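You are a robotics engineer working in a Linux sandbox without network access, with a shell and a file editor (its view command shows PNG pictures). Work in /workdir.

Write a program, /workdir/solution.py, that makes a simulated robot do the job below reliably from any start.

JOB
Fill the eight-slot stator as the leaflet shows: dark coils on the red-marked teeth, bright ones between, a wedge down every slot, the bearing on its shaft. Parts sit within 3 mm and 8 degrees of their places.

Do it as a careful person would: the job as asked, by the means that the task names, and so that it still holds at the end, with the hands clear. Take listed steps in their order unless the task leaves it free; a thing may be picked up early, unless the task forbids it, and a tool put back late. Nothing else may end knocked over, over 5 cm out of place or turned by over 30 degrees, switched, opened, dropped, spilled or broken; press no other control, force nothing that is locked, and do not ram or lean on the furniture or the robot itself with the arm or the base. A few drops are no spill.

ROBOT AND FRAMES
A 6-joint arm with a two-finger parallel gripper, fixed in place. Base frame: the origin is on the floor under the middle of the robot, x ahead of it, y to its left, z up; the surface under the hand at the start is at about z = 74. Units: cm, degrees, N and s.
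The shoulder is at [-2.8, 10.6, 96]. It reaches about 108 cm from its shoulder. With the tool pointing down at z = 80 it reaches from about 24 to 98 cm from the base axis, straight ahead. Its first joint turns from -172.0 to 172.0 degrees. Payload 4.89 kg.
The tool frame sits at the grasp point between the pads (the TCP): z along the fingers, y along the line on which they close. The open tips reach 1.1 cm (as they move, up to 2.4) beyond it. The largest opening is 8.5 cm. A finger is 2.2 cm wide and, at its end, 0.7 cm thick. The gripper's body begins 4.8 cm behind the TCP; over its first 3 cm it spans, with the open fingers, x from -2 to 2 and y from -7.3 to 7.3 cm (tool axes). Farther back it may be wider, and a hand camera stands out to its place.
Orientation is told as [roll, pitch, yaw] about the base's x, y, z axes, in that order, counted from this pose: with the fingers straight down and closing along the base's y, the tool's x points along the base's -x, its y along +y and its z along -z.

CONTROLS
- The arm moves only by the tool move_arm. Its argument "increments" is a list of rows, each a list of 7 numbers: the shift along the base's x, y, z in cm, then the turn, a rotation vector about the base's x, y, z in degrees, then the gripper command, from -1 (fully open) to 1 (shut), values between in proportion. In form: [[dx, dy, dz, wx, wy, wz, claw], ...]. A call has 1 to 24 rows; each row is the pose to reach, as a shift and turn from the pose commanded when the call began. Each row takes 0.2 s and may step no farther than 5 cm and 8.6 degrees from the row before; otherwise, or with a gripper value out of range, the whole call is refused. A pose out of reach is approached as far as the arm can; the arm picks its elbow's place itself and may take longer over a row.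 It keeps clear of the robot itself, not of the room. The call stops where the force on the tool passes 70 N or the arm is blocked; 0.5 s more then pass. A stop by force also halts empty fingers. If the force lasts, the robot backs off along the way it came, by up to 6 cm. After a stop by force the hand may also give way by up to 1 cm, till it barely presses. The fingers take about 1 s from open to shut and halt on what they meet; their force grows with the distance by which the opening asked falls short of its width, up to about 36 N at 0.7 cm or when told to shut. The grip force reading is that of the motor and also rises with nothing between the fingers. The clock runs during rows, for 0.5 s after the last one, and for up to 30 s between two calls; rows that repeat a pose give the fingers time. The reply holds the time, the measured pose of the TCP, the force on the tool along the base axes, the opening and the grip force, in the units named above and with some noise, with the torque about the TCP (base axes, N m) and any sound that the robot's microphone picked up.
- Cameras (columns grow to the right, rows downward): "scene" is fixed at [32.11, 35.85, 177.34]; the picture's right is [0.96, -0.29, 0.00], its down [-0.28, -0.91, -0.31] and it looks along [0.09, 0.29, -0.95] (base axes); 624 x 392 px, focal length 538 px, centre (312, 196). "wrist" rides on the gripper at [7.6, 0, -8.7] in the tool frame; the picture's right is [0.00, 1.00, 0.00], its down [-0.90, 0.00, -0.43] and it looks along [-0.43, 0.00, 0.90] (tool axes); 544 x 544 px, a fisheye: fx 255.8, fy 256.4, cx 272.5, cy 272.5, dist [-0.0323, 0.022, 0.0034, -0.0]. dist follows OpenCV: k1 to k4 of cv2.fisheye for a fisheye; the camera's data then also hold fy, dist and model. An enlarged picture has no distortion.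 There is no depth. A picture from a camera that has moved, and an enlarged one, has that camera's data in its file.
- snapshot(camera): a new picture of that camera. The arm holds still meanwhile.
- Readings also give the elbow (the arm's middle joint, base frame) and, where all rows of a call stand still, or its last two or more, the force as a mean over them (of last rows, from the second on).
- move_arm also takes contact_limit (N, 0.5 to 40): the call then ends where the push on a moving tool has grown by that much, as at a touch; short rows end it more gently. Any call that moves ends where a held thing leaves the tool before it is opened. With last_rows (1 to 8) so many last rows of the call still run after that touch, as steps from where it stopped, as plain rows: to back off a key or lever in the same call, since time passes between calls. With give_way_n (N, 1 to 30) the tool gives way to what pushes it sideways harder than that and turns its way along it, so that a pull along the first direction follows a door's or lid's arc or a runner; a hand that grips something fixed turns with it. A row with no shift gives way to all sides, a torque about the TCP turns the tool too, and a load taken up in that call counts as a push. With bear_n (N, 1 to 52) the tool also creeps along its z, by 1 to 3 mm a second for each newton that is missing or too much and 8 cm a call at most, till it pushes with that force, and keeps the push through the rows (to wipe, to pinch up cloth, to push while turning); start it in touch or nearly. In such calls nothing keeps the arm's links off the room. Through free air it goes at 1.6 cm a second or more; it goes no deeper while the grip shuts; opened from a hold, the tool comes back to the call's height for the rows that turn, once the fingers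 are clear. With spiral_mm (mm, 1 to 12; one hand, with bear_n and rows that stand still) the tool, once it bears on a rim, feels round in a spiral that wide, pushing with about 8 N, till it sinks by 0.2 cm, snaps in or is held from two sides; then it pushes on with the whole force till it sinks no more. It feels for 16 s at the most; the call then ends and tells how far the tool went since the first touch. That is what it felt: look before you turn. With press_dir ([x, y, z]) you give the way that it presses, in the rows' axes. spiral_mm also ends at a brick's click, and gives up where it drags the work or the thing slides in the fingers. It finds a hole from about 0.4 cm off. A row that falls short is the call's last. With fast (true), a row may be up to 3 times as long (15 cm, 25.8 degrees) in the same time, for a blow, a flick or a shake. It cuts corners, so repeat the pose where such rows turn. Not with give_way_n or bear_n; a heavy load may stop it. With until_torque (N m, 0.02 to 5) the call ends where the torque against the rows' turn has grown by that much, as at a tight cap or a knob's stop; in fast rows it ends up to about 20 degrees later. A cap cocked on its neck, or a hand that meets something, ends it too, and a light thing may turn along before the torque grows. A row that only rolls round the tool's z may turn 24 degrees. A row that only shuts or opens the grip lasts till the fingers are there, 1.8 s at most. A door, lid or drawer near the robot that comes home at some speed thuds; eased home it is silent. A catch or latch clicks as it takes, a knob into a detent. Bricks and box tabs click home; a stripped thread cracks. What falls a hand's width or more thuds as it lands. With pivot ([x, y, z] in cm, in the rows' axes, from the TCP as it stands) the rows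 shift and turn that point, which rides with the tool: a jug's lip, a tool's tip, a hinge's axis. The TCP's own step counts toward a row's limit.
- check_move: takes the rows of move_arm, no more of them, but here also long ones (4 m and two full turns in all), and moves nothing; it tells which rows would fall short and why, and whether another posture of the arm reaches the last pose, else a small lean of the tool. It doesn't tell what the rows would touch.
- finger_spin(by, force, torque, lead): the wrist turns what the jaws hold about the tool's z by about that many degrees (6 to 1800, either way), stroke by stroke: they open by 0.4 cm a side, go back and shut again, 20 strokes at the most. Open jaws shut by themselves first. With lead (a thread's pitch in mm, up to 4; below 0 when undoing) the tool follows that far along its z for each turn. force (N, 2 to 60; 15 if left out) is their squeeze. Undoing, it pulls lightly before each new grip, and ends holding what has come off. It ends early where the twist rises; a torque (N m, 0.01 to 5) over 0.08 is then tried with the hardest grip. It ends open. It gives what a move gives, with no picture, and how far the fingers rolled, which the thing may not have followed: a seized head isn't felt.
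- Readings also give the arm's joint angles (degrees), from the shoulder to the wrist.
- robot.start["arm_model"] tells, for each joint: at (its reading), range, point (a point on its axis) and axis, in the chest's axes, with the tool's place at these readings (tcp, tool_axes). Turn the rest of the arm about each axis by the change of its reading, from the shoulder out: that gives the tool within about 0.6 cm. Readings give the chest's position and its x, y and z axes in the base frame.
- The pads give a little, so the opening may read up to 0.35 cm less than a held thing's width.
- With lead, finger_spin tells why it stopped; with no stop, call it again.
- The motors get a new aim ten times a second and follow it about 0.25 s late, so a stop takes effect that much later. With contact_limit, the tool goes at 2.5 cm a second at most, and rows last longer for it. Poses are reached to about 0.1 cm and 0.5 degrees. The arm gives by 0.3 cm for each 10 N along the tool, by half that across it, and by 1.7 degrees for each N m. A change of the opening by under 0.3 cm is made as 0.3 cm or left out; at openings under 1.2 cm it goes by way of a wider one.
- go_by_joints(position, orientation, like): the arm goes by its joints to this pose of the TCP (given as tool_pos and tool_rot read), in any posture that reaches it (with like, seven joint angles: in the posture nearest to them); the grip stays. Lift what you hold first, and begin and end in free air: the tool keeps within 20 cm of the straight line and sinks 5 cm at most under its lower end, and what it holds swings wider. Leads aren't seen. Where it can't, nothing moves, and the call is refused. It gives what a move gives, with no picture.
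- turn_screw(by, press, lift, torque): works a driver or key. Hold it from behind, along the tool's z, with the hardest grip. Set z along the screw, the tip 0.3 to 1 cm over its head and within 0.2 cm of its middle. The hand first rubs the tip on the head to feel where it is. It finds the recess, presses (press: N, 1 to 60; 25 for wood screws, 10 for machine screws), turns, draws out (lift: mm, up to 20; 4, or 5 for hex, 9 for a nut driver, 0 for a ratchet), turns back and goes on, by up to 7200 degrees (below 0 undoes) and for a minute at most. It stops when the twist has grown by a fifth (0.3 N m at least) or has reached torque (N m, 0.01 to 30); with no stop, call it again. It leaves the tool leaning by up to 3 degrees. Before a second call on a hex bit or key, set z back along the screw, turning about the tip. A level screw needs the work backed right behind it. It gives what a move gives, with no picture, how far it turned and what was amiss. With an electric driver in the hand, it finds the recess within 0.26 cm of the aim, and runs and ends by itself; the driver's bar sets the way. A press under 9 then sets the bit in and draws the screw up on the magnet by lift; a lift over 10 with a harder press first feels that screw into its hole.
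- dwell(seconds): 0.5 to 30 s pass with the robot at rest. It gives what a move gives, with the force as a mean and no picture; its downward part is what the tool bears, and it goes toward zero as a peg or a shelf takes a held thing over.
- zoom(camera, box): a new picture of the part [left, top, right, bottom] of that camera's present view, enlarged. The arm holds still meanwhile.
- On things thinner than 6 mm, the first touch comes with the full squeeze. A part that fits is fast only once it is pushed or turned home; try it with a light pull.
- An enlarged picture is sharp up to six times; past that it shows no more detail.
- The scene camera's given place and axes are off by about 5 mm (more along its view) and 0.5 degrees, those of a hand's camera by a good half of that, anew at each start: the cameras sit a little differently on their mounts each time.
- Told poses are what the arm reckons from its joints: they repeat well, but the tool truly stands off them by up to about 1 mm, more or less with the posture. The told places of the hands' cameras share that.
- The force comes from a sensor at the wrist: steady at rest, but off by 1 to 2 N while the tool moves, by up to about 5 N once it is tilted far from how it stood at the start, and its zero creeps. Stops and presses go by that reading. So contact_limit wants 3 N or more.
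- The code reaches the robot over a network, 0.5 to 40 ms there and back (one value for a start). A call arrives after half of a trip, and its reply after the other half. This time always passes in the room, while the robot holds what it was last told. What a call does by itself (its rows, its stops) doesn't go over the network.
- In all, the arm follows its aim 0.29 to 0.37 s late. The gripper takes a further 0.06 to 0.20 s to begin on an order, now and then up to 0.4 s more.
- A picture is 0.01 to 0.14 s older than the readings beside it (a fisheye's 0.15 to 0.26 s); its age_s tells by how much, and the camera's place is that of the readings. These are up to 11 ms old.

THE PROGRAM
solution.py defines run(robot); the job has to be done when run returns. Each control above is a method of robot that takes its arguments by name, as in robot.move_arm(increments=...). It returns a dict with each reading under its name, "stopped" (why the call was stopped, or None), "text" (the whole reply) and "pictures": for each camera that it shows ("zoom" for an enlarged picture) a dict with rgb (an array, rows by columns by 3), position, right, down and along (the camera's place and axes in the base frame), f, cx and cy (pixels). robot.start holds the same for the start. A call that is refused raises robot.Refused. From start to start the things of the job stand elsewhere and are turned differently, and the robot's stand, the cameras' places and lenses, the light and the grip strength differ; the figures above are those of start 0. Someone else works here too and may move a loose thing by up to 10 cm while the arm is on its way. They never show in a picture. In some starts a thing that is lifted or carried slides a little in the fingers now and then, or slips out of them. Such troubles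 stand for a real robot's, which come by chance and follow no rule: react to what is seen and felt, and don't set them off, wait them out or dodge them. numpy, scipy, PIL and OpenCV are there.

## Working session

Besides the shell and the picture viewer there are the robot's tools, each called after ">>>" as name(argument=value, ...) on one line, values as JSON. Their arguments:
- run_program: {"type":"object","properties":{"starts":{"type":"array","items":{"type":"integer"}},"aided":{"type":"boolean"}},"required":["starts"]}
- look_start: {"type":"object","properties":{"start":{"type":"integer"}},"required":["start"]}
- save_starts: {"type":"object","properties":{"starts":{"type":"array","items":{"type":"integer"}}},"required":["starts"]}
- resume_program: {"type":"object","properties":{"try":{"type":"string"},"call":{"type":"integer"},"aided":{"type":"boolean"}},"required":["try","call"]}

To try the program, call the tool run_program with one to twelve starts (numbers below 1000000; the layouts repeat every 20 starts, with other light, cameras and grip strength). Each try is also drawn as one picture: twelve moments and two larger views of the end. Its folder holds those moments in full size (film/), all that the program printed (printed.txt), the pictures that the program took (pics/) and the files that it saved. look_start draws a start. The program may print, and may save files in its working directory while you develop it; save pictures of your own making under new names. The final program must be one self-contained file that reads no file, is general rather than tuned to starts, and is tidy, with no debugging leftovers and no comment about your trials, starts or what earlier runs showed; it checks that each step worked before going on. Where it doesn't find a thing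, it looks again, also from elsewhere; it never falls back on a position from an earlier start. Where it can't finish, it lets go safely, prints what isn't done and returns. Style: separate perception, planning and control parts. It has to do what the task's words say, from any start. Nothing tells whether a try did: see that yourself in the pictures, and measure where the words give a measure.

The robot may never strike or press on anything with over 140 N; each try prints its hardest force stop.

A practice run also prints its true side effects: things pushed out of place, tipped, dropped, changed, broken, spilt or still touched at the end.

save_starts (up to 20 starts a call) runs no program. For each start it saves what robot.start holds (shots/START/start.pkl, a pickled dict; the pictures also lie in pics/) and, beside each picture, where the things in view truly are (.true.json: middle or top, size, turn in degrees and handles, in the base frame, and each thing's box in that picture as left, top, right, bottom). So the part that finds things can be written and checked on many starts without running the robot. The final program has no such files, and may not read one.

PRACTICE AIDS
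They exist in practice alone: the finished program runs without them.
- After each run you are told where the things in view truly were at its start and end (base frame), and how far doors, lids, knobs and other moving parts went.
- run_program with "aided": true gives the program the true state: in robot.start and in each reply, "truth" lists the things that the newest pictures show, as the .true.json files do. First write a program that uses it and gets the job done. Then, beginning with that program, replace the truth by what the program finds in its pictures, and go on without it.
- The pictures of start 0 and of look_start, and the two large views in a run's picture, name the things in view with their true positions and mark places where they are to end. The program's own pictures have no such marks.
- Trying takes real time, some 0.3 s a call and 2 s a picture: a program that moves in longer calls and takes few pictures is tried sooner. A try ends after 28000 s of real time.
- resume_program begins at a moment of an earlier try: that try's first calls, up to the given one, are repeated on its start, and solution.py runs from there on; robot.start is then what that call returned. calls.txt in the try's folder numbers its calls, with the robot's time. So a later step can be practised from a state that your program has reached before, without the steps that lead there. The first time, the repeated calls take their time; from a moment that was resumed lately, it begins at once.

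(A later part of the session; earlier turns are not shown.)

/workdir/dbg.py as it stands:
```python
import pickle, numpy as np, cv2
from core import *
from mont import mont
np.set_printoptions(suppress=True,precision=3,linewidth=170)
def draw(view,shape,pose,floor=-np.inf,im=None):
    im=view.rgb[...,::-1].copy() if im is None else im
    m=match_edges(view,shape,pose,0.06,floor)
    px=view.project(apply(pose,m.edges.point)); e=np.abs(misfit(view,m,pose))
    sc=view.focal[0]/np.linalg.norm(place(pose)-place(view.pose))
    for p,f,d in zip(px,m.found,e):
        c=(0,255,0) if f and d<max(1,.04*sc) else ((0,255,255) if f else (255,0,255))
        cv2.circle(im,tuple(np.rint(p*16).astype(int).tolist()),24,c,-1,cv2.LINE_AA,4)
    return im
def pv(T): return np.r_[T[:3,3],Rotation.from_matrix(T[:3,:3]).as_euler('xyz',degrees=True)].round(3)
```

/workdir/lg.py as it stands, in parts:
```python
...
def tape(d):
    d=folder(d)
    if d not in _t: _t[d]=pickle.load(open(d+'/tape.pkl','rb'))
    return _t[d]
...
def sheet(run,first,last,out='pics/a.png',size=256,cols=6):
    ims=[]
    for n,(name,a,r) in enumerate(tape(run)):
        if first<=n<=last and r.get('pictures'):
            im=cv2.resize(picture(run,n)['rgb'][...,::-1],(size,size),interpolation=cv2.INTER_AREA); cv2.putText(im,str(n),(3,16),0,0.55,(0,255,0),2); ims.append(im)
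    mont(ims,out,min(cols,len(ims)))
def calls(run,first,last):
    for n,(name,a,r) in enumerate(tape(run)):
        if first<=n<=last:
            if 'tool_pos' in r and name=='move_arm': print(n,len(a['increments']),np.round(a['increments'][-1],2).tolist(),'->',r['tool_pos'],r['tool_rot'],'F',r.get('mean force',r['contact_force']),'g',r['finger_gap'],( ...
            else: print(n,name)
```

```bash
cd /workdir && ls hook.py resume.json 2>&1; python ev.py 030_start164 640 1100 | grep -v -E "holdfit|stays|press" | cut -c1-200 | head -80
```

```text
ls: cannot access 'hook.py': No such file or directory
ls: cannot access 'resume.json': No such file or directory
647 felt {'out': -0.01, 'met': True}
652 seating slot 7 [-0.05 -0.06  0.   -0.06  0.45 -0.11] 0.98
656 examine wedge was [ 51.3  45.6  76.7  -0.    0.1 134.9] found [(array([ 51.2,  45.6,  76.7,  -0.2,  -0.3, 135.2]), np.float64(1.0))]
656 plan (array([ 51.2,  45.6,  79.2,  -0.2,  -0. , 135.2]), 1, 'slot 4', array([ 31.1,  50.9,  85.3,  -0. ,   0.3, 113.7]))
660 grip {'ok': True, 'left': 0.0}
663 event stopped in row 5: the held thing left the tool; the commanded pose is  
663 lost {}
668 search [([41.0, 54.0, 84.0, -6.0, -83.0, -54.0], np.float64(0.65)), ([41.0, 50.0, 85.0, 180.0, -0.0, 69.0], np.float64(0.64)), ([43.0, 55.0, 77.0, -4.0, -83.0, -106.0], np.float64(0.58)), ([40.0, 
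672 search [([55.0, 53.0, 78.0, -180.0, -0.0, 46.0], np.float64(0.65)), ([40.0, 54.0, 86.0, -180.0, 0.0, 113.0], np.float64(0.64)), ([38.0, 53.0, 89.0, -3.0, -83.0, -56.0], np.float64(0.61)), ([56.0, 
676 search [([54.0, 54.0, 78.0, 180.0, -0.0, 45.0], np.float64(0.62)), ([57.0, 54.0, 77.0, 1.0, -20.0, 151.0], np.float64(0.58)), ([53.0, 55.0, 76.0, -2.0, -22.0, 35.0], np.float64(0.56)), ([52.0, 32.
680 search [([18.0, 81.0, 76.0, 9.0, -21.0, 146.0], np.float64(0.58)), ([29.0, 68.0, 78.0, -4.0, -27.0, -59.0], np.float64(0.57)), ([23.0, 61.0, 76.0, -1.0, -27.0, -60.0], np.float64(0.54)), ([16.0, 8
684 search [([51.0, 31.0, 76.0, -180.0, 0.0, 147.0], np.float64(0.62)), ([50.0, 32.0, 77.0, -4.0, -27.0, 28.0], np.float64(0.44)), ([36.0, 46.0, 76.0, 180.0, -0.0, 82.0], np.float64(0.38))]
688 search [([25.0, 61.0, 76.0, 180.0, 0.0, 47.0], np.float64(0.77)), ([32.0, 54.0, 78.0, -4.0, -21.0, 38.0], np.float64(0.55)), ([13.0, 71.0, 77.0, -3.0, -23.0, 156.0], np.float64(0.47)), ([29.0, 53.
692 examine wedge was [ 25.4  61.   75.9 179.6   0.   47.1] found [(array([ 24. ,  61.7,  75.7,  89.7,   0. , -44.9]), np.float64(0.43))]
696 search [([31.0, 48.0, 84.0, 90.0, 0.0, -45.0], np.float64(0.44))]
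700 search [([40.0, 56.0, 84.0, -0.0, 0.0, 120.0], np.float64(0.41)), ([37.0, 57.0, 77.0, 6.0, -24.0, -32.0], np.float64(0.39))]
704 search []
708 search [([43.0, 56.0, 87.0, -5.0, -84.0, -164.0], np.float64(0.39)), ([40.0, 54.0, 78.0, -7.0, -23.0, -119.0], np.float64(0.35))]
712 examine wedge was [ 40.5  54.3  84.2  -6.1 -83.3 -53.5] found [(array([ 39.9,  53.2,  85.1,  -9.6, -83.4, -76.6]), np.float64(0.44))]
716 examine wedge was [  54.6   52.7   78.3 -180.    -0.    45.6] found [(array([ 55.6,  51.8,  79. , 180. ,  -0. ,  45.1]), np.float64(0.46))]
720 examine wedge was [ 40.7  49.8  85.2 180.   -0.   68.6] found [(array([ 40.4,  50.2,  85.2, 179.7,  -0.1,  68.6]), np.float64(0.67))]
724 examine wedge was [ 40.4  50.2  85.2 179.7  -0.1  68.6] found [(array([ 40.3,  50.3,  85.2, 179.6,  -0.1,  68.8]), np.float64(0.69))]
724 plan (array([ 40. ,  49.4,  87.7,  -0.6, -46. ,  69.2]), 1, None, array([ 29.1,  36. ,  76.7,   0. ,  50.8, -59.6]))
729 grip {'ok': False, 'left': 0.0}
735 examine wedge was [ 54.8  42.1  76.7   0.   -0.  134.9] found [(array([ 54.8,  42.1,  76.8,   0.6,  -0.2, -45. ]), np.float64(0.98))]
735 plan (array([ 54.8,  42.1,  79.2,   0.6,   0. , -45. ]), 1, 'slot 4', array([ 31.1,  50.9,  85.3,   0. ,   0.2, -66.3]))
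739 grip {'ok': True, 'left': 0.0}
742 event stopped in row 5: the held thing left the tool; the commanded pose is  
742 lost {}
747 search [([53.0, 38.0, 76.0, 90.0, -0.0, 18.0], np.float64(1.0)), ([54.0, 39.0, 75.0, -180.0, -0.0, 116.0], np.float64(0.53)), ([55.0, 52.0, 75.0, 0.0, 0.0, 159.0], np.float64(0.46)), ([51.0, 31.0,
751 examine wedge was [52.6 38.4 76.3 90.  -0.1 18.4] found [(array([52.6, 38.4, 76.5, 89.9,  0. , 18.3]), np.float64(0.94))]
755 examine wedge was [52.6 38.4 76.5 89.9  0.  18.3] found [(array([52.7, 38.4, 76.4, 90.2, -0.1, 18.3]), np.float64(0.97))]
755 plan (array([ 53.2,  36.8,  78.7,  -0.1, -38. , 108.3]), 0, None, array([ 25.7,  39.4,  77.3,   0. ,  52.2, 150.4]))
759 event stopped in row 4: the force on the tool changed by as much as was aske 
761 grip {'ok': True, 'left': -0.07}
765 held [-0.02  0.02 -0.09 -0.66 -0.05 -0.23] True
767 event stopped in row 21: the force on the tool changed by as much as was ask 
767 down {}
773 examine wedge was [  27.7   38.3   75.6    0.     0.  -119.6] found [(array([29.2, 37.5, 74.1, 90.4, -0.1, 60.6]), np.float64(0.93))]
773 plan (array([ 31. ,  36.5,  76.3,   0.2,  46. , -29.3]), 0, None, array([ 25.8,  39.4,  77.6,   0. , -44.4, -29.6]))
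777 event stopped in row 3: the force on the tool changed by as much as was aske 
779 grip {'ok': True, 'left': -0.07}
783 held [ 0.   -0.07 -0.05  0.19  0.53 -0.01] False
785 event stopped in row 21: the force on the tool changed by as much as was ask 
785 down {}
791 examine wedge was [  27.7   38.3   75.6    0.     0.  -119.6] found [(array([29.1, 37.4, 74. , 90.3, -0.4, 60.7]), np.float64(0.95))]
791 plan (array([ 30.9,  36.5,  76.3,   0.6,  46. , -28.9]), 0, None, array([ 25.8,  39.4,  77.6,   0. , -44.3, -29.6]))
794 event stopped in row 21: the force on the tool changed by as much as was ask 
796 grip {'ok': True, 'left': 0.02}
799 event stopped in row 3: the held thing left the tool; the commanded pose is  
799 lost {}
805 search [([32.0, 36.0, 74.0, 90.0, -0.0, 55.0], np.float64(1.0)), ([37.0, 48.0, 78.0, -7.0, -19.0, 74.0], np.float64(0.61)), ([32.0, 51.0, 78.0, 10.0, -83.0, -104.0], np.float64(0.42))]
809 examine wedge was [31.8 36.2 74.2 90.  -0.1 54.9] found [(array([31.9, 36.2, 74.1, 90. ,  0. , 54.9]), np.float64(0.92))]
813 examine wedge was [31.9 36.2 74.1 90.   0.  54.9] found [(array([31.9, 36.2, 74.1, 90. , -0.2, 54.9]), np.float64(0.93))]
813 plan (array([ 33.5,  35. ,  76.3,   0.4,  46. , -34.9]), 0, None, array([ 25.8,  39.4,  77.6,   0. , -44. , -29.6]))
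816 event stopped in row 21: the force on the tool changed by as much as was ask 
819 grip {'ok': False, 'left': -0.06}
825 examine wedge was [ 58.4  38.6  76.6  -0.   -0.  134.9] found [(array([ 58.5,  38.5,  76.7,   0. ,  -0.5, -44.6]), np.float64(1.0))]
825 plan (array([ 58.5,  38.5,  79.2,   0. ,   0. , -44.6]), 1, 'slot 4', array([ 31.1,  50.9,  85.3,   0. ,   0.5, -66.3]))
829 grip {'ok': True, 'left': 0.0}
833 held [ 0.07 -0.02 -0.07  0.04 -0.31 -0.44] False
845 enter {'out': 1.35, 'ok': True}
861 felt {'out': -0.02, 'met': True}
866 seating slot 4 [-0.02 -0.04 -0.   -1.86  0.78  0.75] 0.94
870 examine wedge was [ 61.9  35.   76.6  -0.   -0.  135.1] found [(array([ 61.9,  35. ,  76.7,  -0.3,   0.2, 134.9]), np.float64(1.0))]
870 plan (array([ 61.9,  35. ,  79.2,   0.3,   0. , -45.1]), 1, 'slot 5', array([ 34.1,  48. ,  85.3,   0. ,   0.2, -21.3]))
874 grip {'ok': True, 'left': 0.0}
878 held [-0.07  0.01 -0.11 -0.01  0.79 -0.41] False
889 enter {'out': 1.98, 'ok': False}
892 held [-0.01  0.01 -0.02 -0.02  0.08 -0.03] False
904 enter {'out': 1.26, 'ok': True}
919 felt {'out': -0.03, 'met': True}
924 seating slot 5 [ 0.01 -0.08 -0.07 -1.75  0.44  0.73] 0.96
928 examine wedge was [ 40.3  50.3  85.2 179.6  -0.1  68.8] found [(array([ 40.3,  50.3,  85.2, 179.7,  -0.1,  69. ]), np.float64(0.66))]
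928 plan (array([ 40. ,  49.4,  87.7,  -0.4, -46. ,  69.3]), 1, None, array([ 22.8,  42.2,  76.7,   0. ,  50.8, -59.6]))
933 grip {'ok': False, 'left': 0.0}
935 room {'neighbour': None}
935 drag (array([ 40.3,  50.3,  89.1,   0. ,   0. , -90. ]), array([5.5, 0. , 0. ]))
947 search [([56.0, 52.0, 78.0, -1.0, -83.0, -132.0], np.float64(0.62)), ([41.0, 51.0, 85.0, 2.0, -83.0, -113.0], np.float64(0.61)), ([55.0, 56.0, 78.0, -180.0, 0.0, 135.0], np.float64(0.6)), ([52.0, 
951 search [([55.0, 53.0, 78.0, -180.0, -0.0, 46.0], np.float64(0.63)), ([37.0, 57.0, 86.0, 180.0, -0.0, 160.0], np.float64(0.61)), ([38.0, 53.0, 89.0, -2.0, -83.0, -57.0], np.float64(0.6)), ([55.0, 5
```

View /workdir/runs/030_start164/film.png

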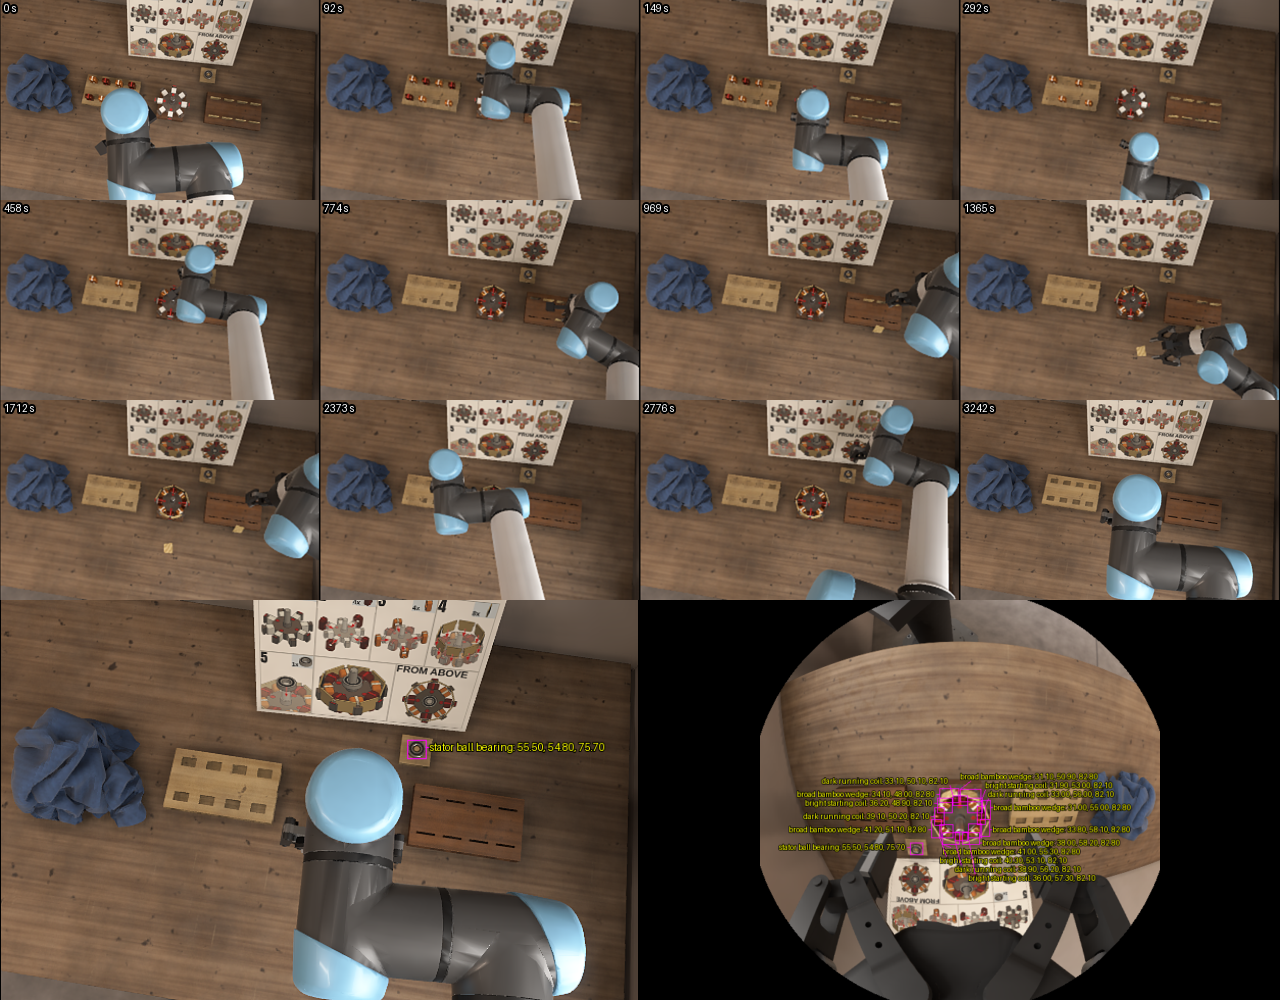

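```bash
cd /workdir && python -c "
from lg import *
calls('030_start164',656,668)
T=tape('030_start164'); print(T[663][2]['text'][:900]); print(T[664][2]['text'][:500])
sheet('030_start164',654,690,size=300,cols=5)
"; ls runs/030_start164/film
```

```text
656 zoom
657 3 [-0.12, -0.07, 0.1, 0.54, -0.12, 0.32, 0.7] -> [51.21, 45.62, 84.7] [-0.3, -0.3, 135.5] F [-0.13, 0.28, -0.66] g 1.29  
658 9 [0.03, -0.01, -4.01, -0.3, -0.12, -0.28, 0.7] -> [51.24, 45.65, 80.64] [-0.3, 0.2, 135.0] F [-0.2, 0.1, -0.2] g 1.29  
659 6 [-0.0, 0.0, -1.5, -0.0, -0.0, 0.0, 0.7] -> [51.26, 45.64, 79.2] [-0.3, 0.2, 135.0] F [-0.1, 0.8, 0.0] g 1.29  
660 3 [0.0, 0.0, 0.0, 0.0, -0.0, 0.0, 1.0] -> [51.26, 45.63, 79.21] [-0.3, 0.2, 135.0] F [-0.35, 0.4, -0.04] g 0.3  
661 3 [0.0, -0.0, 1.5, -0.0, -0.0, 0.0, 1.0] -> [51.22, 45.64, 80.68] [-0.3, 0.2, 135.0] F [-0.3, 0.3, -1.6] g 0.3  
662 2 [-0.01, -0.01, 4.0, 0.0, -0.0, 0.0, 1.0] -> [51.19, 45.56, 84.64] [-0.3, 0.2, 135.0] F [0.0, 0.7, -0.7] g 0.3  
663 15 [-20.11, 5.3, 5.4, -0.37, -0.05, -21.48, 1.0] -> [42.96, 43.0, 90.04] [-0.3, 0.4, 130.2] F [0.0, 0.1, -0.1] g 0.0 stopped in row 5: the held thing left the tool; the commande 
664 3 [0.0, -0.0, 4.0, 0.0, -0.0, -0.0, 1.0] -> [42.97, 43.05, 94.04] [-0.2, 0.4, 130.2] F [0.0, 0.3, -0.9] g 0.0  
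665 22 [-2.82, -2.83, 9.96, 0.45, 0.31, -85.11, -1.0] -> [40.18, 40.14, 104.02] [0.0, -0.1, 45.0] F [0.14, 0.18, -0.75] g 8.51  
666 zoom
667 6 [9.84, 9.94, -0.02, -0.07, 0.07, 0.09, -1.0] -> [49.91, 50.13, 104.01] [0.0, -0.1, 45.0] F [0.26, 0.72, -0.71] g 8.51  
668 zoom
time_s: 900.5
tool_pos: [42.96, 43.0, 90.04]
tool_rot: [-0.3, 0.4, 130.2]
contact_force: [0.0, 0.1, -0.1]
moment: [-0.01, 0.04, -0.04]
finger_gap: 0.0
grasp_force: 30.9
joint angles: [35.8, 17.5, 0.0, 107.2, 125.0, 90.4, -94.4]
elbow: [16.0, 8.09, 136.51]
joints allow a turn about the tool's z of: [270.0, -80.0]
chest position: [0.01, 0.0, 96.0]
chest axes: [[1.0, -0.0001, -0.0001], [0.0001, 1.0, -0.0001], [0.0001, 0.0001, 1.0]]
heard: thud
stopped in row 5: the held thing left the tool; the commanded pose is now the measured one
time_s: 901.8
tool_pos: [42.97, 43.05, 94.04]
tool_rot: [-0.2, 0.4, 130.2]
contact_force: [0.0, 0.3, -0.9]
moment: [-0.04, 0.03, -0.03]
finger_gap: 0.0
grasp_force: 31.4
joint angles: [35.8, 14.6, 0.0, 104.2, 119.1, 90.4, -94.4]
elbow: [14.3, 6.77, 137.1]
joints allow a turn about the tool's z of: [270.0, -80.0]
chest position: [-0.0, -0.01, 96.0]
chest axes: [[1.0, 0.0, 0.0], [0.0, 1.0, 0.0], [0.0, 0.0, 1.0]]
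00_0s.png
01_92s.png
02_149s.png
03_292s.png
04_458s.png
05_774s.png
06_969s.png
07_1365s.png
08_1712s.png
09_2373s.png
10_2776s.png
11_3242s.png
```

View /workdir/pics/a.png

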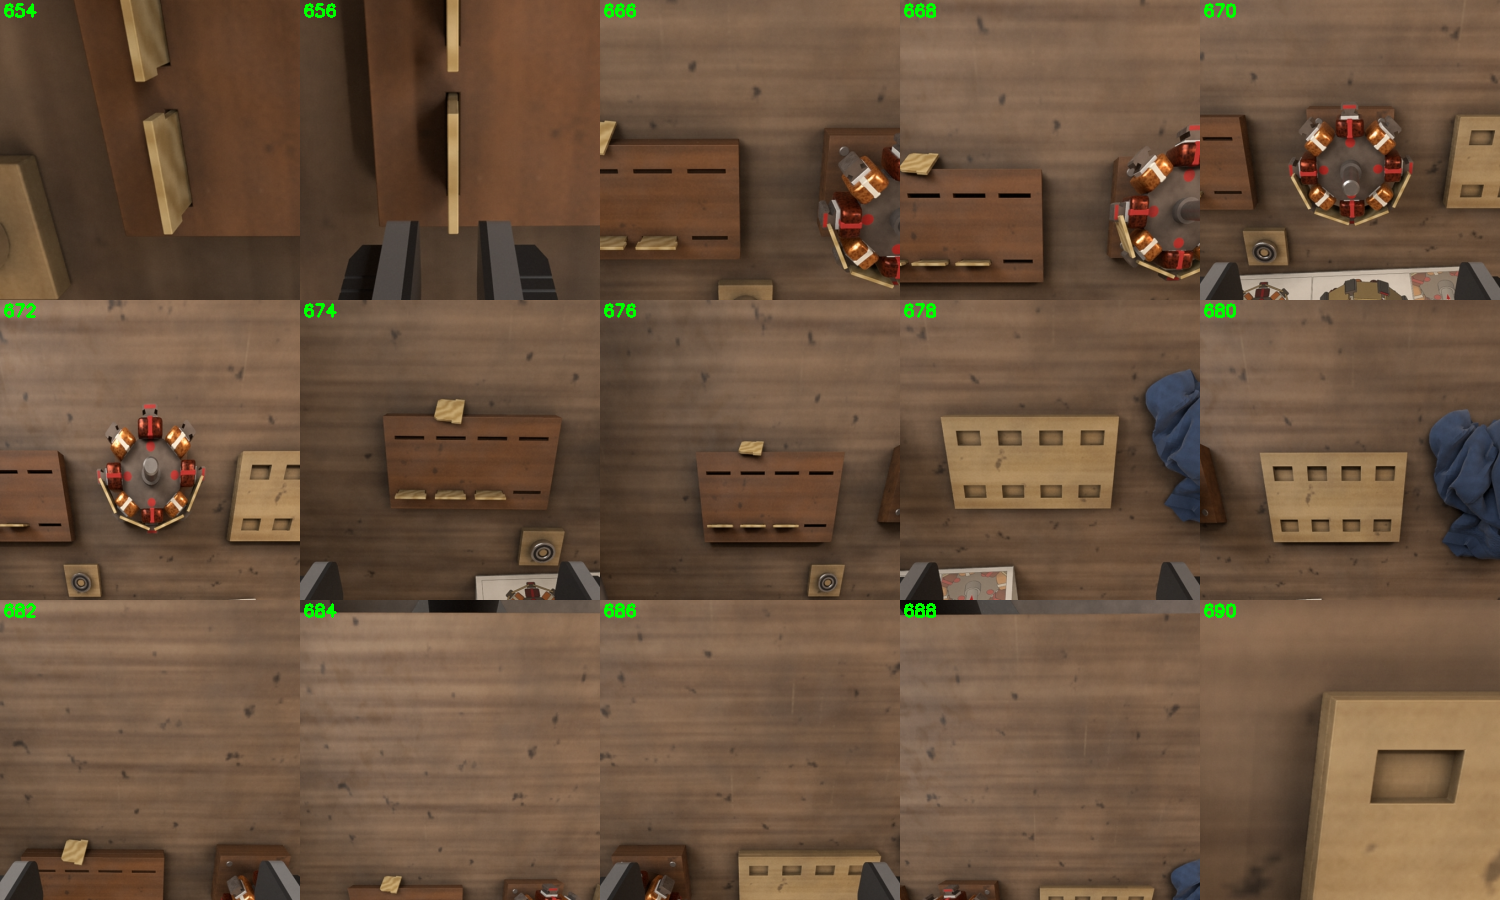

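```bash
cd /workdir && python ev.py 030_start164 952 1400 | grep -v -E "holdfit|stays|press|search|changed by as much" | cut -c1-190 | head -90
```

```text
967 examine wedge was [25.9 41.2 74.1 90.  -0.1 54.5] found [(array([26. , 41.2, 74.1, 90.1, -0.1, 54.3]), np.float64(0.94))]
971 examine wedge was [26.  41.2 74.1 90.1 -0.1 54.3] found [(array([26. , 41.3, 74. , 90. ,  0.1, 54.2]), np.float64(0.94))]
971 plan (array([ 27.6,  40.1,  76.3,  -0.2,  46. , -35.9]), 0, None, array([ 19.5,  45.5,  77.6,   0. , -44. , -29.6]))
976 grip {'ok': True, 'left': 0.04}
980 held [ 0.01 -0.03 -0.09 -0.06  0.98  0.18] False
982 down {}
988 examine wedge was [  21.4   44.4   75.6    0.     0.  -119.6] found [(array([22.8, 43.6, 74.1, 90. , -0.1, 60.5]), np.float64(0.96))]
988 plan (array([ 24.6,  42.6,  76.3,   0.1,  46. , -29.4]), 0, None, array([ 19.5,  45.5,  77.6,  -0. , -44. , -29.6]))
994 grip {'ok': True, 'left': -0.07}
998 held [ 0.03 -0.07  0.    0.09 -0.3  -0.01] False
1001 down {}
1007 examine wedge was [  21.4   44.4   75.6    0.     0.  -119.6] found [(array([21.5, 44.4, 75.6,  0. , -0. , 60.7]), np.float64(1.0))]
1007 plan (array([21.5, 44.4, 78.1,  0. ,  0. , 60.7]), 1, 'slot 3', array([31. , 55. , 85.3,  0. ,  0. , 68.7]))
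1011 grip {'ok': True, 'left': 0.0}
1015 held [-0.    0.02  0.01  0.04 -0.43  0.43] False
1027 enter {'out': 1.45, 'ok': True}
1044 felt {'out': -0.03, 'met': True}
1049 seating slot 3 [-0.02  0.02 -0.07 -0.71  0.4  -0.47] 0.99
1053 examine wedge was [31.9 36.2 74.1 90.  -0.2 54.9] found []
1053 gone {}
1067 survey 2
1071 examine wedge was [31.5 57.2 77.1 -0.  -0.1 68. ] found []
1071 gone {}
1085 survey 1
1113 examine wedge was [  24.6   60.4   78.4   10.8  -83.2 -144.2] found [(array([23. , 60.6, 76.6, 86.7, 65.8, 42.3]), np.float64(0.53))]
1117 examine wedge was [ 26.1  61.8  76.1 179.7   0.   48.5] found [(array([24.6, 61.5, 74.6, 37.6,  0. , 45.1]), np.float64(0.54))]
1137 examine wedge was [ 53.5  53.8  78.3 180.   -0.   44.6] found [(array([  55.4,   56.6,   75.1,   90. ,   -0. , -134.9]), np.float64(0.4))]
1141 examine wedge was [  31.8   58.3   75.1 -179.9   -0.    66.8] found []
1145 examine wedge was [ 38.4  53.3  88.8  -4.1 -83.2 -55.2] found [(array([ 39.3,  52.4,  88. , 169.9, -64.9, 113.7]), np.float64(0.51))]
1149 examine wedge was [  52.1   31.5   76.2 -180.    -0.1  125.4] found [(array([ 51.4,  31.3,  75.6, -79.3, -56.6,  31.4]), np.float64(0.95))]
1153 examine wedge was [ 51.4  31.3  75.6 -79.3 -56.6  31.4] found [(array([  51.3,   31.3,   75.6,   78. ,   55.6, -148.5]), np.float64(0.95))]
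1153 plan (array([51.7, 31.3, 77.6,  7. , 15.9, 43.4]), 2, None, array([ 26.8,  38.1,  78. ,   7. , -17.7,  -1.7]))
1156 grip {'ok': False, 'left': 1.38}
1162 examine wedge was [  51.3   31.3   75.6   78.    55.6 -148.5] found [(array([ 51.3,  31.3,  75.7, -77.2, -56.4,  31.2]), np.float64(0.95))]
1162 plan (array([  51.7,   31.3,   77.8,   -7.3,  -15.9, -136.1]), 2, None, array([  27.5,   37.4,   78. ,   -7. ,   16.8, -121.6]))
1166 grip {'ok': False, 'left': 1.25}
1168 room {'neighbour': None}
1168 drag (array([ 52.2,  31.8,  79.6,   0. ,   0. , -90. ]), array([5.5, 0. , 0. ]))
1187 examine wedge was [ 31.3  56.5  79.7 -19.9 -83.  -93.3] found [(array([ 31.9,  55.1,  79.9,  97.9,  57.1, -12.2]), np.float64(0.55))]
1207 examine wedge was [  24.6   60.5   78.7   11.   -83.2 -144.5] found [(array([23. , 60.6, 76.7, 85.9, 66.8, 41.6]), np.float64(0.57))]
1211 examine wedge was [ 26.2  61.8  76.2 179.8   0.   48.1] found [(array([24.6, 61.7, 74.8, 43. , -0.8, 45. ]), np.float64(0.51))]
1231 examine wedge was [ 10.6  75.3  74.9 180.   -0.   45.4] found []
1235 examine wedge was [ 53.5  53.8  78.4 180.   -0.   44.5] found [(array([  55.5,   56.7,   74.9,   90.1,   -0. , -135. ]), np.float64(0.42))]
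1239 examine wedge was [56.  52.4 75.4  0.  -0.  45.3] found []
1243 examine wedge was [  37.    56.7   86.  -180.    -0.1  160.7] found [(array([ 37.3,  57.2,  85. ,  -3.2, -83.2, 155.5]), np.float64(0.5))]
1247 examine wedge was [ 18.1  80.6  75.9   7.9 -20.5 145.8] found []
1251 examine wedge was [ 56.7  53.8  76.9   3.  -19.4 150.6] found [(array([  56.2,   52. ,   78.3,   -1.4,  -83.4, -132.4]), np.float64(0.4))]
1255 examine wedge was [ 38.3  53.2  88.8  -7.1 -83.  -51.8] found [(array([  36.1,   54.9,   89.2,  123.2,  -33.8, -132.6]), np.float64(0.58))]
1259 examine wedge was [ 39.4  54.   86.4  -4.  -83.4 -55.4] found [(array([39.7, 53.3, 85.5, -0. ,  0.2, 90.8]), np.float64(0.47))]
1263 examine wedge was [ 23.4  61.3  75.7  -1.7 -26.2 -60.4] found [(array([ 23. ,  60.7,  76.2, 152.2,  -0.1, 135.1]), np.float64(0.51))]
1267 examine wedge was [ 20.9  77.1  77.3   4.4 -83.4 -42.6] found []
1271 examine wedge was [ 29.3  68.3  77.8  -1.4 -26.7 -58.9] found []
1275 examine wedge was [23.2 59.1 78.1 -0.   0.  44.9] found [(array([22.8, 60.5, 76.9, 87.2, 59.2, 42.9]), np.float64(0.51))]
1279 examine wedge was [ 53.2  54.9  75.9  -1.3 -23.1  33.9] found []
1283 examine wedge was [ 53.7  55.8  78.1   2.9 -24.7 -64.4] found [(array([ 55.6,  56.6,  75.1,  89.9,   0.1, 135.1]), np.float64(0.43))]
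1307 examine wedge was [  24.9   60.6   76.     5.7  -83.3 -139.4] found [(array([ 23.8,  61.6,  75.2, 127.7,  -2.3, 135.4]), np.float64(0.52))]
1311 examine wedge was [  24.8   60.7   78.7   12.2  -83.1 -146. ] found [(array([23.1, 60.6, 76.4, 86.4, 65.6, 42.1]), np.float64(0.54))]
1331 examine wedge was [  54.6   52.7   78.3 -180.    -0.    45.6] found [(array([55.6, 51.6, 78.5,  0.1,  0. , 45.1]), np.float64(0.43))]
1335 examine wedge was [ 31.3  56.5  79.7 -19.1 -83.1 -94.1] found [(array([ 31.9,  55.1,  80. ,  99.6,  57.3, -10.4]), np.float64(0.57))]
1339 examine wedge was [56.2 52.4 75.   0.  -0.  45.5] found []
1343 examine wedge was [ 38.4  53.3  88.7  -0.1 -83.3 -59.7] found []
1347 examine wedge was [ 18.1  80.6  75.9  10.2 -21.3 146.6] found []
1351 examine wedge was [ 56.7  53.9  76.9   2.1 -19.2 150.1] found [(array([ 57.4,  55.2,  74.8,  32.6,   3.5, 133.1]), np.float64(0.53))]
1355 examine wedge was [ 28.5  68.4  78.9   3.6 -83.3 125.2] found [(array([ 28.7,  67.7,  80.3, 162.5,   2.5, 133.8]), np.float64(0.5))]
1359 examine wedge was [57.5 54.8 74.8 90.1  0.1 44.6] found []
1363 examine wedge was [ 24.3  62.   74.4  89.9  -0.  135.1] found []
1367 examine wedge was [ 49.9  46.2  75.5  -7.5 -25.1 144.7] found []
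1371 examine wedge was [ 53.7  55.8  78.    2.4 -24.8 -64.3] found [(array([ 55.6,  56.7,  75. ,  89.9,   0. , 135.2]), np.float64(0.44))]
1375 examine wedge was [ 20.9  77.1  77.3   5.4 -83.3 -43.2] found []
1379 examine wedge was [ 11.1  73.6  75.8   2.6 -19.9 151. ] found []
1383 examine wedge was [ 29.8  52.9  75.5 180.   -0.   12.4] found [(array([  31. ,   52.2,   75.7,  119.1,  -62.7, -165.8]), np.float64(0.53))]
1385 end {}
```

```bash
cd /workdir && python -c "
from lg import *
calls('030_start164',1163,1178)
T=tape('030_start164')
for n in range(1168,1176): print(n,T[n][2].get('sound'),T[n][2].get('grasp_force'))
sheet('030_start164',1146,1183,size=330,cols=4)
"
```

```text
1163 21 [1.2, 0.31, 2.57, -16.27, -11.41, -150.66, 0.01] -> [52.57, 31.6, 85.98] [-6.0, -13.4, -105.9] F [0.7, 0.0, 0.0] g 4.22  
1164 7 [0.24, 0.06, -2.93, -1.75, 2.38, -30.34, 0.01] -> [52.82, 31.67, 83.11] [-7.3, -15.9, -136.0] F [0.27, -0.12, -0.63] g 4.22  
1165 9 [-1.13, -0.4, -3.86, 0.03, -0.01, -0.1, 0.01] -> [51.69, 31.29, 79.19] [-7.3, -15.9, -135.9] F [0.3, -0.1, 0.1] g 4.22  
1166 6 [0.0, -0.0, -1.5, 0.0, -0.0, -0.0, 0.01] -> [51.69, 31.29, 79.0] [-7.3, -15.8, -136.0] F [0.3, -0.5, 0.2] g 4.22 stopped in row 3: the force on the tool changed by as much a 
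1167 1 [0.0, -0.0, 0.25, 0.0, -0.0, -0.0, 0.01] -> [51.72, 31.29, 79.21] [-7.3, -15.8, -135.9] F [0.1, -0.3, 0.0] g 4.22  
1168 2 [1.14, 0.39, 3.82, -0.0, -0.0, -0.0, 0.01] -> [52.85, 31.63, 83.06] [-7.3, -15.8, -135.9] F [0.2, -0.3, -0.7] g 4.22  
1169 12 [-0.63, 0.15, 2.01, 12.08, -13.26, 46.74, 1.0] -> [52.2, 31.79, 85.09] [0.0, 0.3, -90.1] F [-0.16, 0.43, -0.41] g 0.0  
1170 10 [-0.0, 0.01, -4.91, -0.3, 0.0, 0.1, 1.0] -> [52.22, 31.8, 80.12] [0.0, -0.5, -90.1] F [-0.3, 0.6, -0.3] g 0.0  
1171 14 [-0.0, 0.0, -1.4, -0.0, -0.0, -0.0, 1.0] -> [52.23, 31.8, 78.78] [0.0, -0.5, -90.1] F [-0.1, 0.1, -0.2] g 0.0  
1172 1 [0.0, 0.0, -0.12, -0.0, 0.0, -0.0, 1.0] -> [52.23, 31.8, 78.68] [0.1, -0.5, -90.1] F [-0.2, 0.1, -0.4] g 0.0  
1173 11 [5.5, 0.0, 0.0, -0.0, 0.0, -0.0, 1.0] -> [54.97, 31.81, 78.66] [0.1, -0.4, -90.1] F [0.0, -0.4, 0.3] g 0.0 stopped in row 8: the force on the tool changed by as much a 
1174 6 [0.0, 0.0, 5.5, -0.0, 0.0, -0.0, 1.0] -> [54.93, 31.84, 84.18] [0.1, -0.5, -90.1] F [-0.5, 0.3, -0.7] g 0.0  
1175 21 [-0.66, -2.25, 19.84, -0.0, 0.0, 90.06, -1.0] -> [54.31, 29.6, 104.01] [0.2, -0.2, 0.3] F [-0.4, -0.1, -0.8] g 8.51  
1176 11 [-0.33, -1.13, 0.0, 0.0, -0.0, 45.03, -1.0] -> [53.95, 28.43, 104.0] [-0.1, -0.4, 45.0] F [-0.21, -0.06, -0.64] g 8.51  
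1177 zoom
1178 6 [9.91, 9.91, -0.0, -0.21, 0.35, 0.09, -1.0] -> [63.91, 38.39, 103.99] [0.2, 0.1, 45.0] F [-0.24, 0.56, -0.24] g 8.51  
1168 None 0.0
1169 None 31.8
1170 None 31.6
1171 None 31.2
1172 None 31.6
1173 None 31.5
1174 None 31.2
1175 None 0.1
```

View /workdir/pics/a.png

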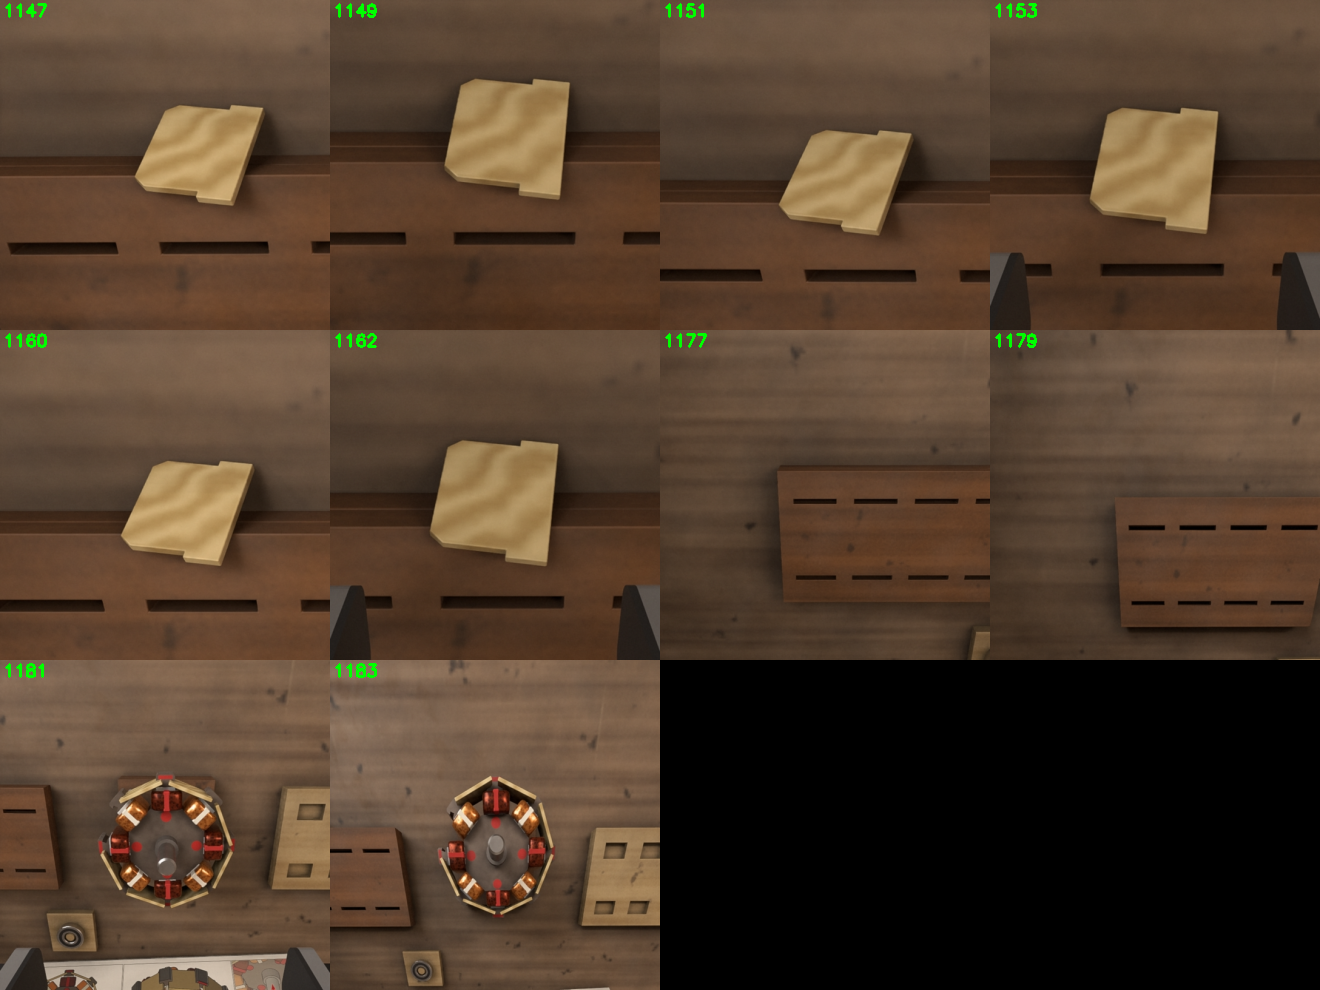

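```bash
cd /workdir && sed -n 408,580p src/e_planning.py
```

```text
        return poses

    def route(self, start, goal, gap, load=(), rise=0.0):
        """The lowest free way to a pose for the hand and what it holds, or one `rise` higher."""
        def clear(poses, margin):
            return all(self.room.clearance(pose, gap, load) > margin
                       for a, b in zip(poses, poses[1:]) for pose in between(a, b, 2.0, 15.0))

        turn = self.arm.turn_between(start, goal)
        short = separation(start, goal)[0] < 15 and abs(turn) < 45 and not rise
        if short and clear([start, goal], 1.5):
            return [goal]
        lowest = max(start[2, 3], goal[2, 3], self.room.table + 12) + rise
        for height in np.arange(lowest, max(lowest + 1, self.room.table + 30), 3):
            poses = self.crossing(start, goal, height, turn, len(load) > 0)
            if clear(poses, 0.6 if len(load) else 1.5):
                break
        return poses + [goal]

    def options(self, grip, hold, seats):
        """The ways to bring a part, held so, to one of the seats, each with its cost."""
        wrist = self.arm.guess(grip.pose)[-1]
        facing = abs(wrap(heading(grip.pose[:, 0]) - self.arm.bearing_of(grip.pose)))
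        for rank, seat in enumerate(seats):
            for plan in filter(seat_admits, (Plan(grip, hold, seat, a) for a in seat.kind.alike)):
                hand = hand_at_seat(plan)
                leans = np.array([tilt(grip.pose), tilt(hand)])
                yield (leans @ (10 + 0.2 * leans) + facing + 60 * rank
                       + 0.5 * abs(self.arm.guess(hand)[-1] - wrist) + 400 * (grip.axis != 1)
                       + 500 * (hand[:3, 2] @ seat.outward < -0.05)), plan

    def to_seats(self, grips, seats, suits=bool):
        """The plainest way to take a part by one of the grips to a seat that suits, or None."""
        def once(test, thing):
            if id(thing) not in verdicts:
                verdicts[id(thing)] = test(thing)
            return verdicts[id(thing)]

        verdicts = {}
        options = [option for grip in grips for option in self.options(grip, grip.hold, seats)]
        for _, plan in sorted(options, key=lambda option: option[0]):
            if once(self.can_take, plan.grip) and self.can_bring(plan) and once(suits, plan.seat):
                return plan
        return None

    def to_table(self, plan):
        """A way to put the held part down on the table, upright if that can be done."""
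        kind = plan.seat.kind
        for stance in kind.rests:
            options = self.options(plan.grip, plan.hold, self.table_seats(kind, stance))
            for _, found in sorted(options, key=lambda option: option[0]):
                if self.can_bring(found):
                    return found
        return None

    def can_take(self, grip):
        ready, above = approach_to(grip.pose, grip.hop)
        poses = grip.pose, above, blend(above, ready, 0.5), ready
        return (all(self.free(pose, grip.gap, 0.3) for pose in poses)
                and all(self.room.clearance(shifted(ready, rise * UP), grip.gap) > 0.3
                        for rise in (2, 4, 6, 9)))

    def can_bring(self, plan):
        hand = hand_at_seat(plan)
        on_stator = plan.seat.name is not None
        return all(self.free(pose, plan.grip.width + SPARE, 1.0 if on_stator else 0.3,
                             at_work=on_stator) for pose in (hand, shifted(hand, plan.seat.wait)))

    def pushing_pose(self, seat, near):
        """The upright hand's pose, turned like `near`, when it has pushed a part home."""
        if seat.kind is BEARING:
            to_tips, width = -0.4 * UP, 2 * BEARING_HALF[1]
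        elif seat.kind is WEDGE:
            to_tips, width = WEDGE_HALF[2] * UP, 0.0
        else:
            to_tips = (COIL_HALF[0] + PAD_HALF_WIDTH) * seat.way + (TOOTH_HEIGHT / 2 + 0.3) * UP
            width = 0.0
        tcp = place(seat.pose) + to_tips + tip_length(width) * UP
        poses = [frame(*tcp, yaw=heading(seat.pose[:, 0]) + yaw) for yaw in (0, 180)]
        return min(poses, key=lambda pose: (not self.reaches(pose), separation(near, pose)[1]))

    def drawing_pose(self, seat, near):
        """The upright hand's pose with the shut tips on top of a coil, inside the wedges."""
        tcp = place(seat.pose) - 0.1 * seat.way + (COIL_HALF[2] + tip_length(0.0)) * UP
        return frame(*tcp, yaw=heading(self.pushing_pose(seat, near)[:, 0]))

    def table_seats(self, kind, stance=None):
        """Places on the free table on the robot's side of the stator; upright if no stance."""
        def room_at(spot):
            return min([11.0] + [level_distance(place(p.pose), spot) for p in self.room.parts])

        stance = stance or kind.rests[0]
        attitude = attitude_of(stance)
        toward = heading(self.arm.base - self.room.middle)
        spot = max((apply(frame(*self.room.middle, yaw=toward + turn), (radius, 0, 0))
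                    for radius in (17, 25) for turn in (0, 15, -15, 30, -30)), key=room_at)
        middle = spot + half_height(kind, attitude) * UP
        return [table_seat(kind, frame(*middle, yaw=toward + yaw) @ attitude)
                for yaw in range(0, stance.period, 30)]

    def by_table(self, kind, grips, seats, stances):
        """A plan that lays a part on the table in the first stance from which it can go on."""
        def leads_on(spot, handier):
            again = list(grips_on(Part(kind, spot.pose, 1.0)))
            return self.to_seats(again, seats) or self.by_table(kind, again, seats, handier)

        for rank, stance in enumerate(stances):
            plan = self.to_seats(grips, self.table_seats(kind, stance),
                                 functools.partial(leads_on, handier=stances[:rank]))
            if plan:
                return plan
        return None

    def next_move(self, part, seats):
        """A plan that brings a part to a seat or, failing that, to the free table; or None."""
        kind, grips = part.kind, list(grips_on(part))
        # A wedge only slides into its grooves if it stood square when it was gripped.
        askew = kind is WEDGE and (abs(part.pose[2, 0]) > 0.1 or self.room.is_on_stator(part))
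        plan = (not askew and self.to_seats(grips, seats)
                or self.by_table(kind, grips, seats, kind.rests))
        if plan is None:
            plan = self.by_table(kind, self.free_grips(part, 12), seats, kind.rests)
        return plan

    def free_grips(self, part, most):
        grips = all_grips_on(part, self.room.hop_for(part))
        return list(itertools.islice(filter(self.can_take, grips), most))

    def drag(self, part):
        """A pose for the shut tips on top of a part and a shift into the open, or None."""
        def openness(way):
            end = (place(part.pose) + DRAG * way) * (1, 1, 0)
            return min(8.0, self.room.distance(end + np.outer(self.room.table + np.arange(12), UP)))

        corners = corners_of(part.kind, part.pose)
        top = corners[corners[:, 2] > corners[:, 2].max() - 0.7]
        middle = place(part.pose) + 0.3 * UP
        snug = min(self.room.distance([middle]), 1.5) - 0.1
        ways = [frame(yaw=yaw)[:3, 0] for yaw in range(0, 360, 20)]
        for way in sorted(ways, key=openness, reverse=True)[:9]:
            if self.room.distance(middle + np.outer(np.arange(0, DRAG, 0.5), way)) < snug:
                continue
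            for lean, share, turn in itertools.product(LEANS, (0, 0.7), range(0, 360, 45)):
                point = top.mean(0) + share * ((top - top.mean(0)) @ way).max() * way
                pose = hand_around(point, apply(frame(yaw=turn), way), lean, 0.05, 0.0)
                if (pose[:3, 2] @ way > -0.1
                        and self.can_take(Grip(pose, 1, 0.0, 0.0, None, SHORT_HOP))
                        and all(self.free(shifted(pose, far * way), 0.0, 0.3)
                                for far in np.linspace(0, DRAG, 5))):
                    return pose, DRAG * way
        return None

    def hindrance(self, part):
        """The part that takes away most of the grips on this one, or None."""
        others = self.room.parts
        near = sorted((p for p in others if apart(p, [part]) and not apart(p, [part], 12.0)),
                      key=lambda other: level_distance(place(other.pose), place(part.pose)))
        self.room.parts = []
        grips = self.free_grips(part, 40)
        worst, fewest = None, len(grips)
        for other in near:
            self.room.parts = [other]
            left = sum(self.can_take(grip) for grip in grips)
            if left < fewest:
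                worst, fewest = other, left
        self.room.parts = others
        return worst
```

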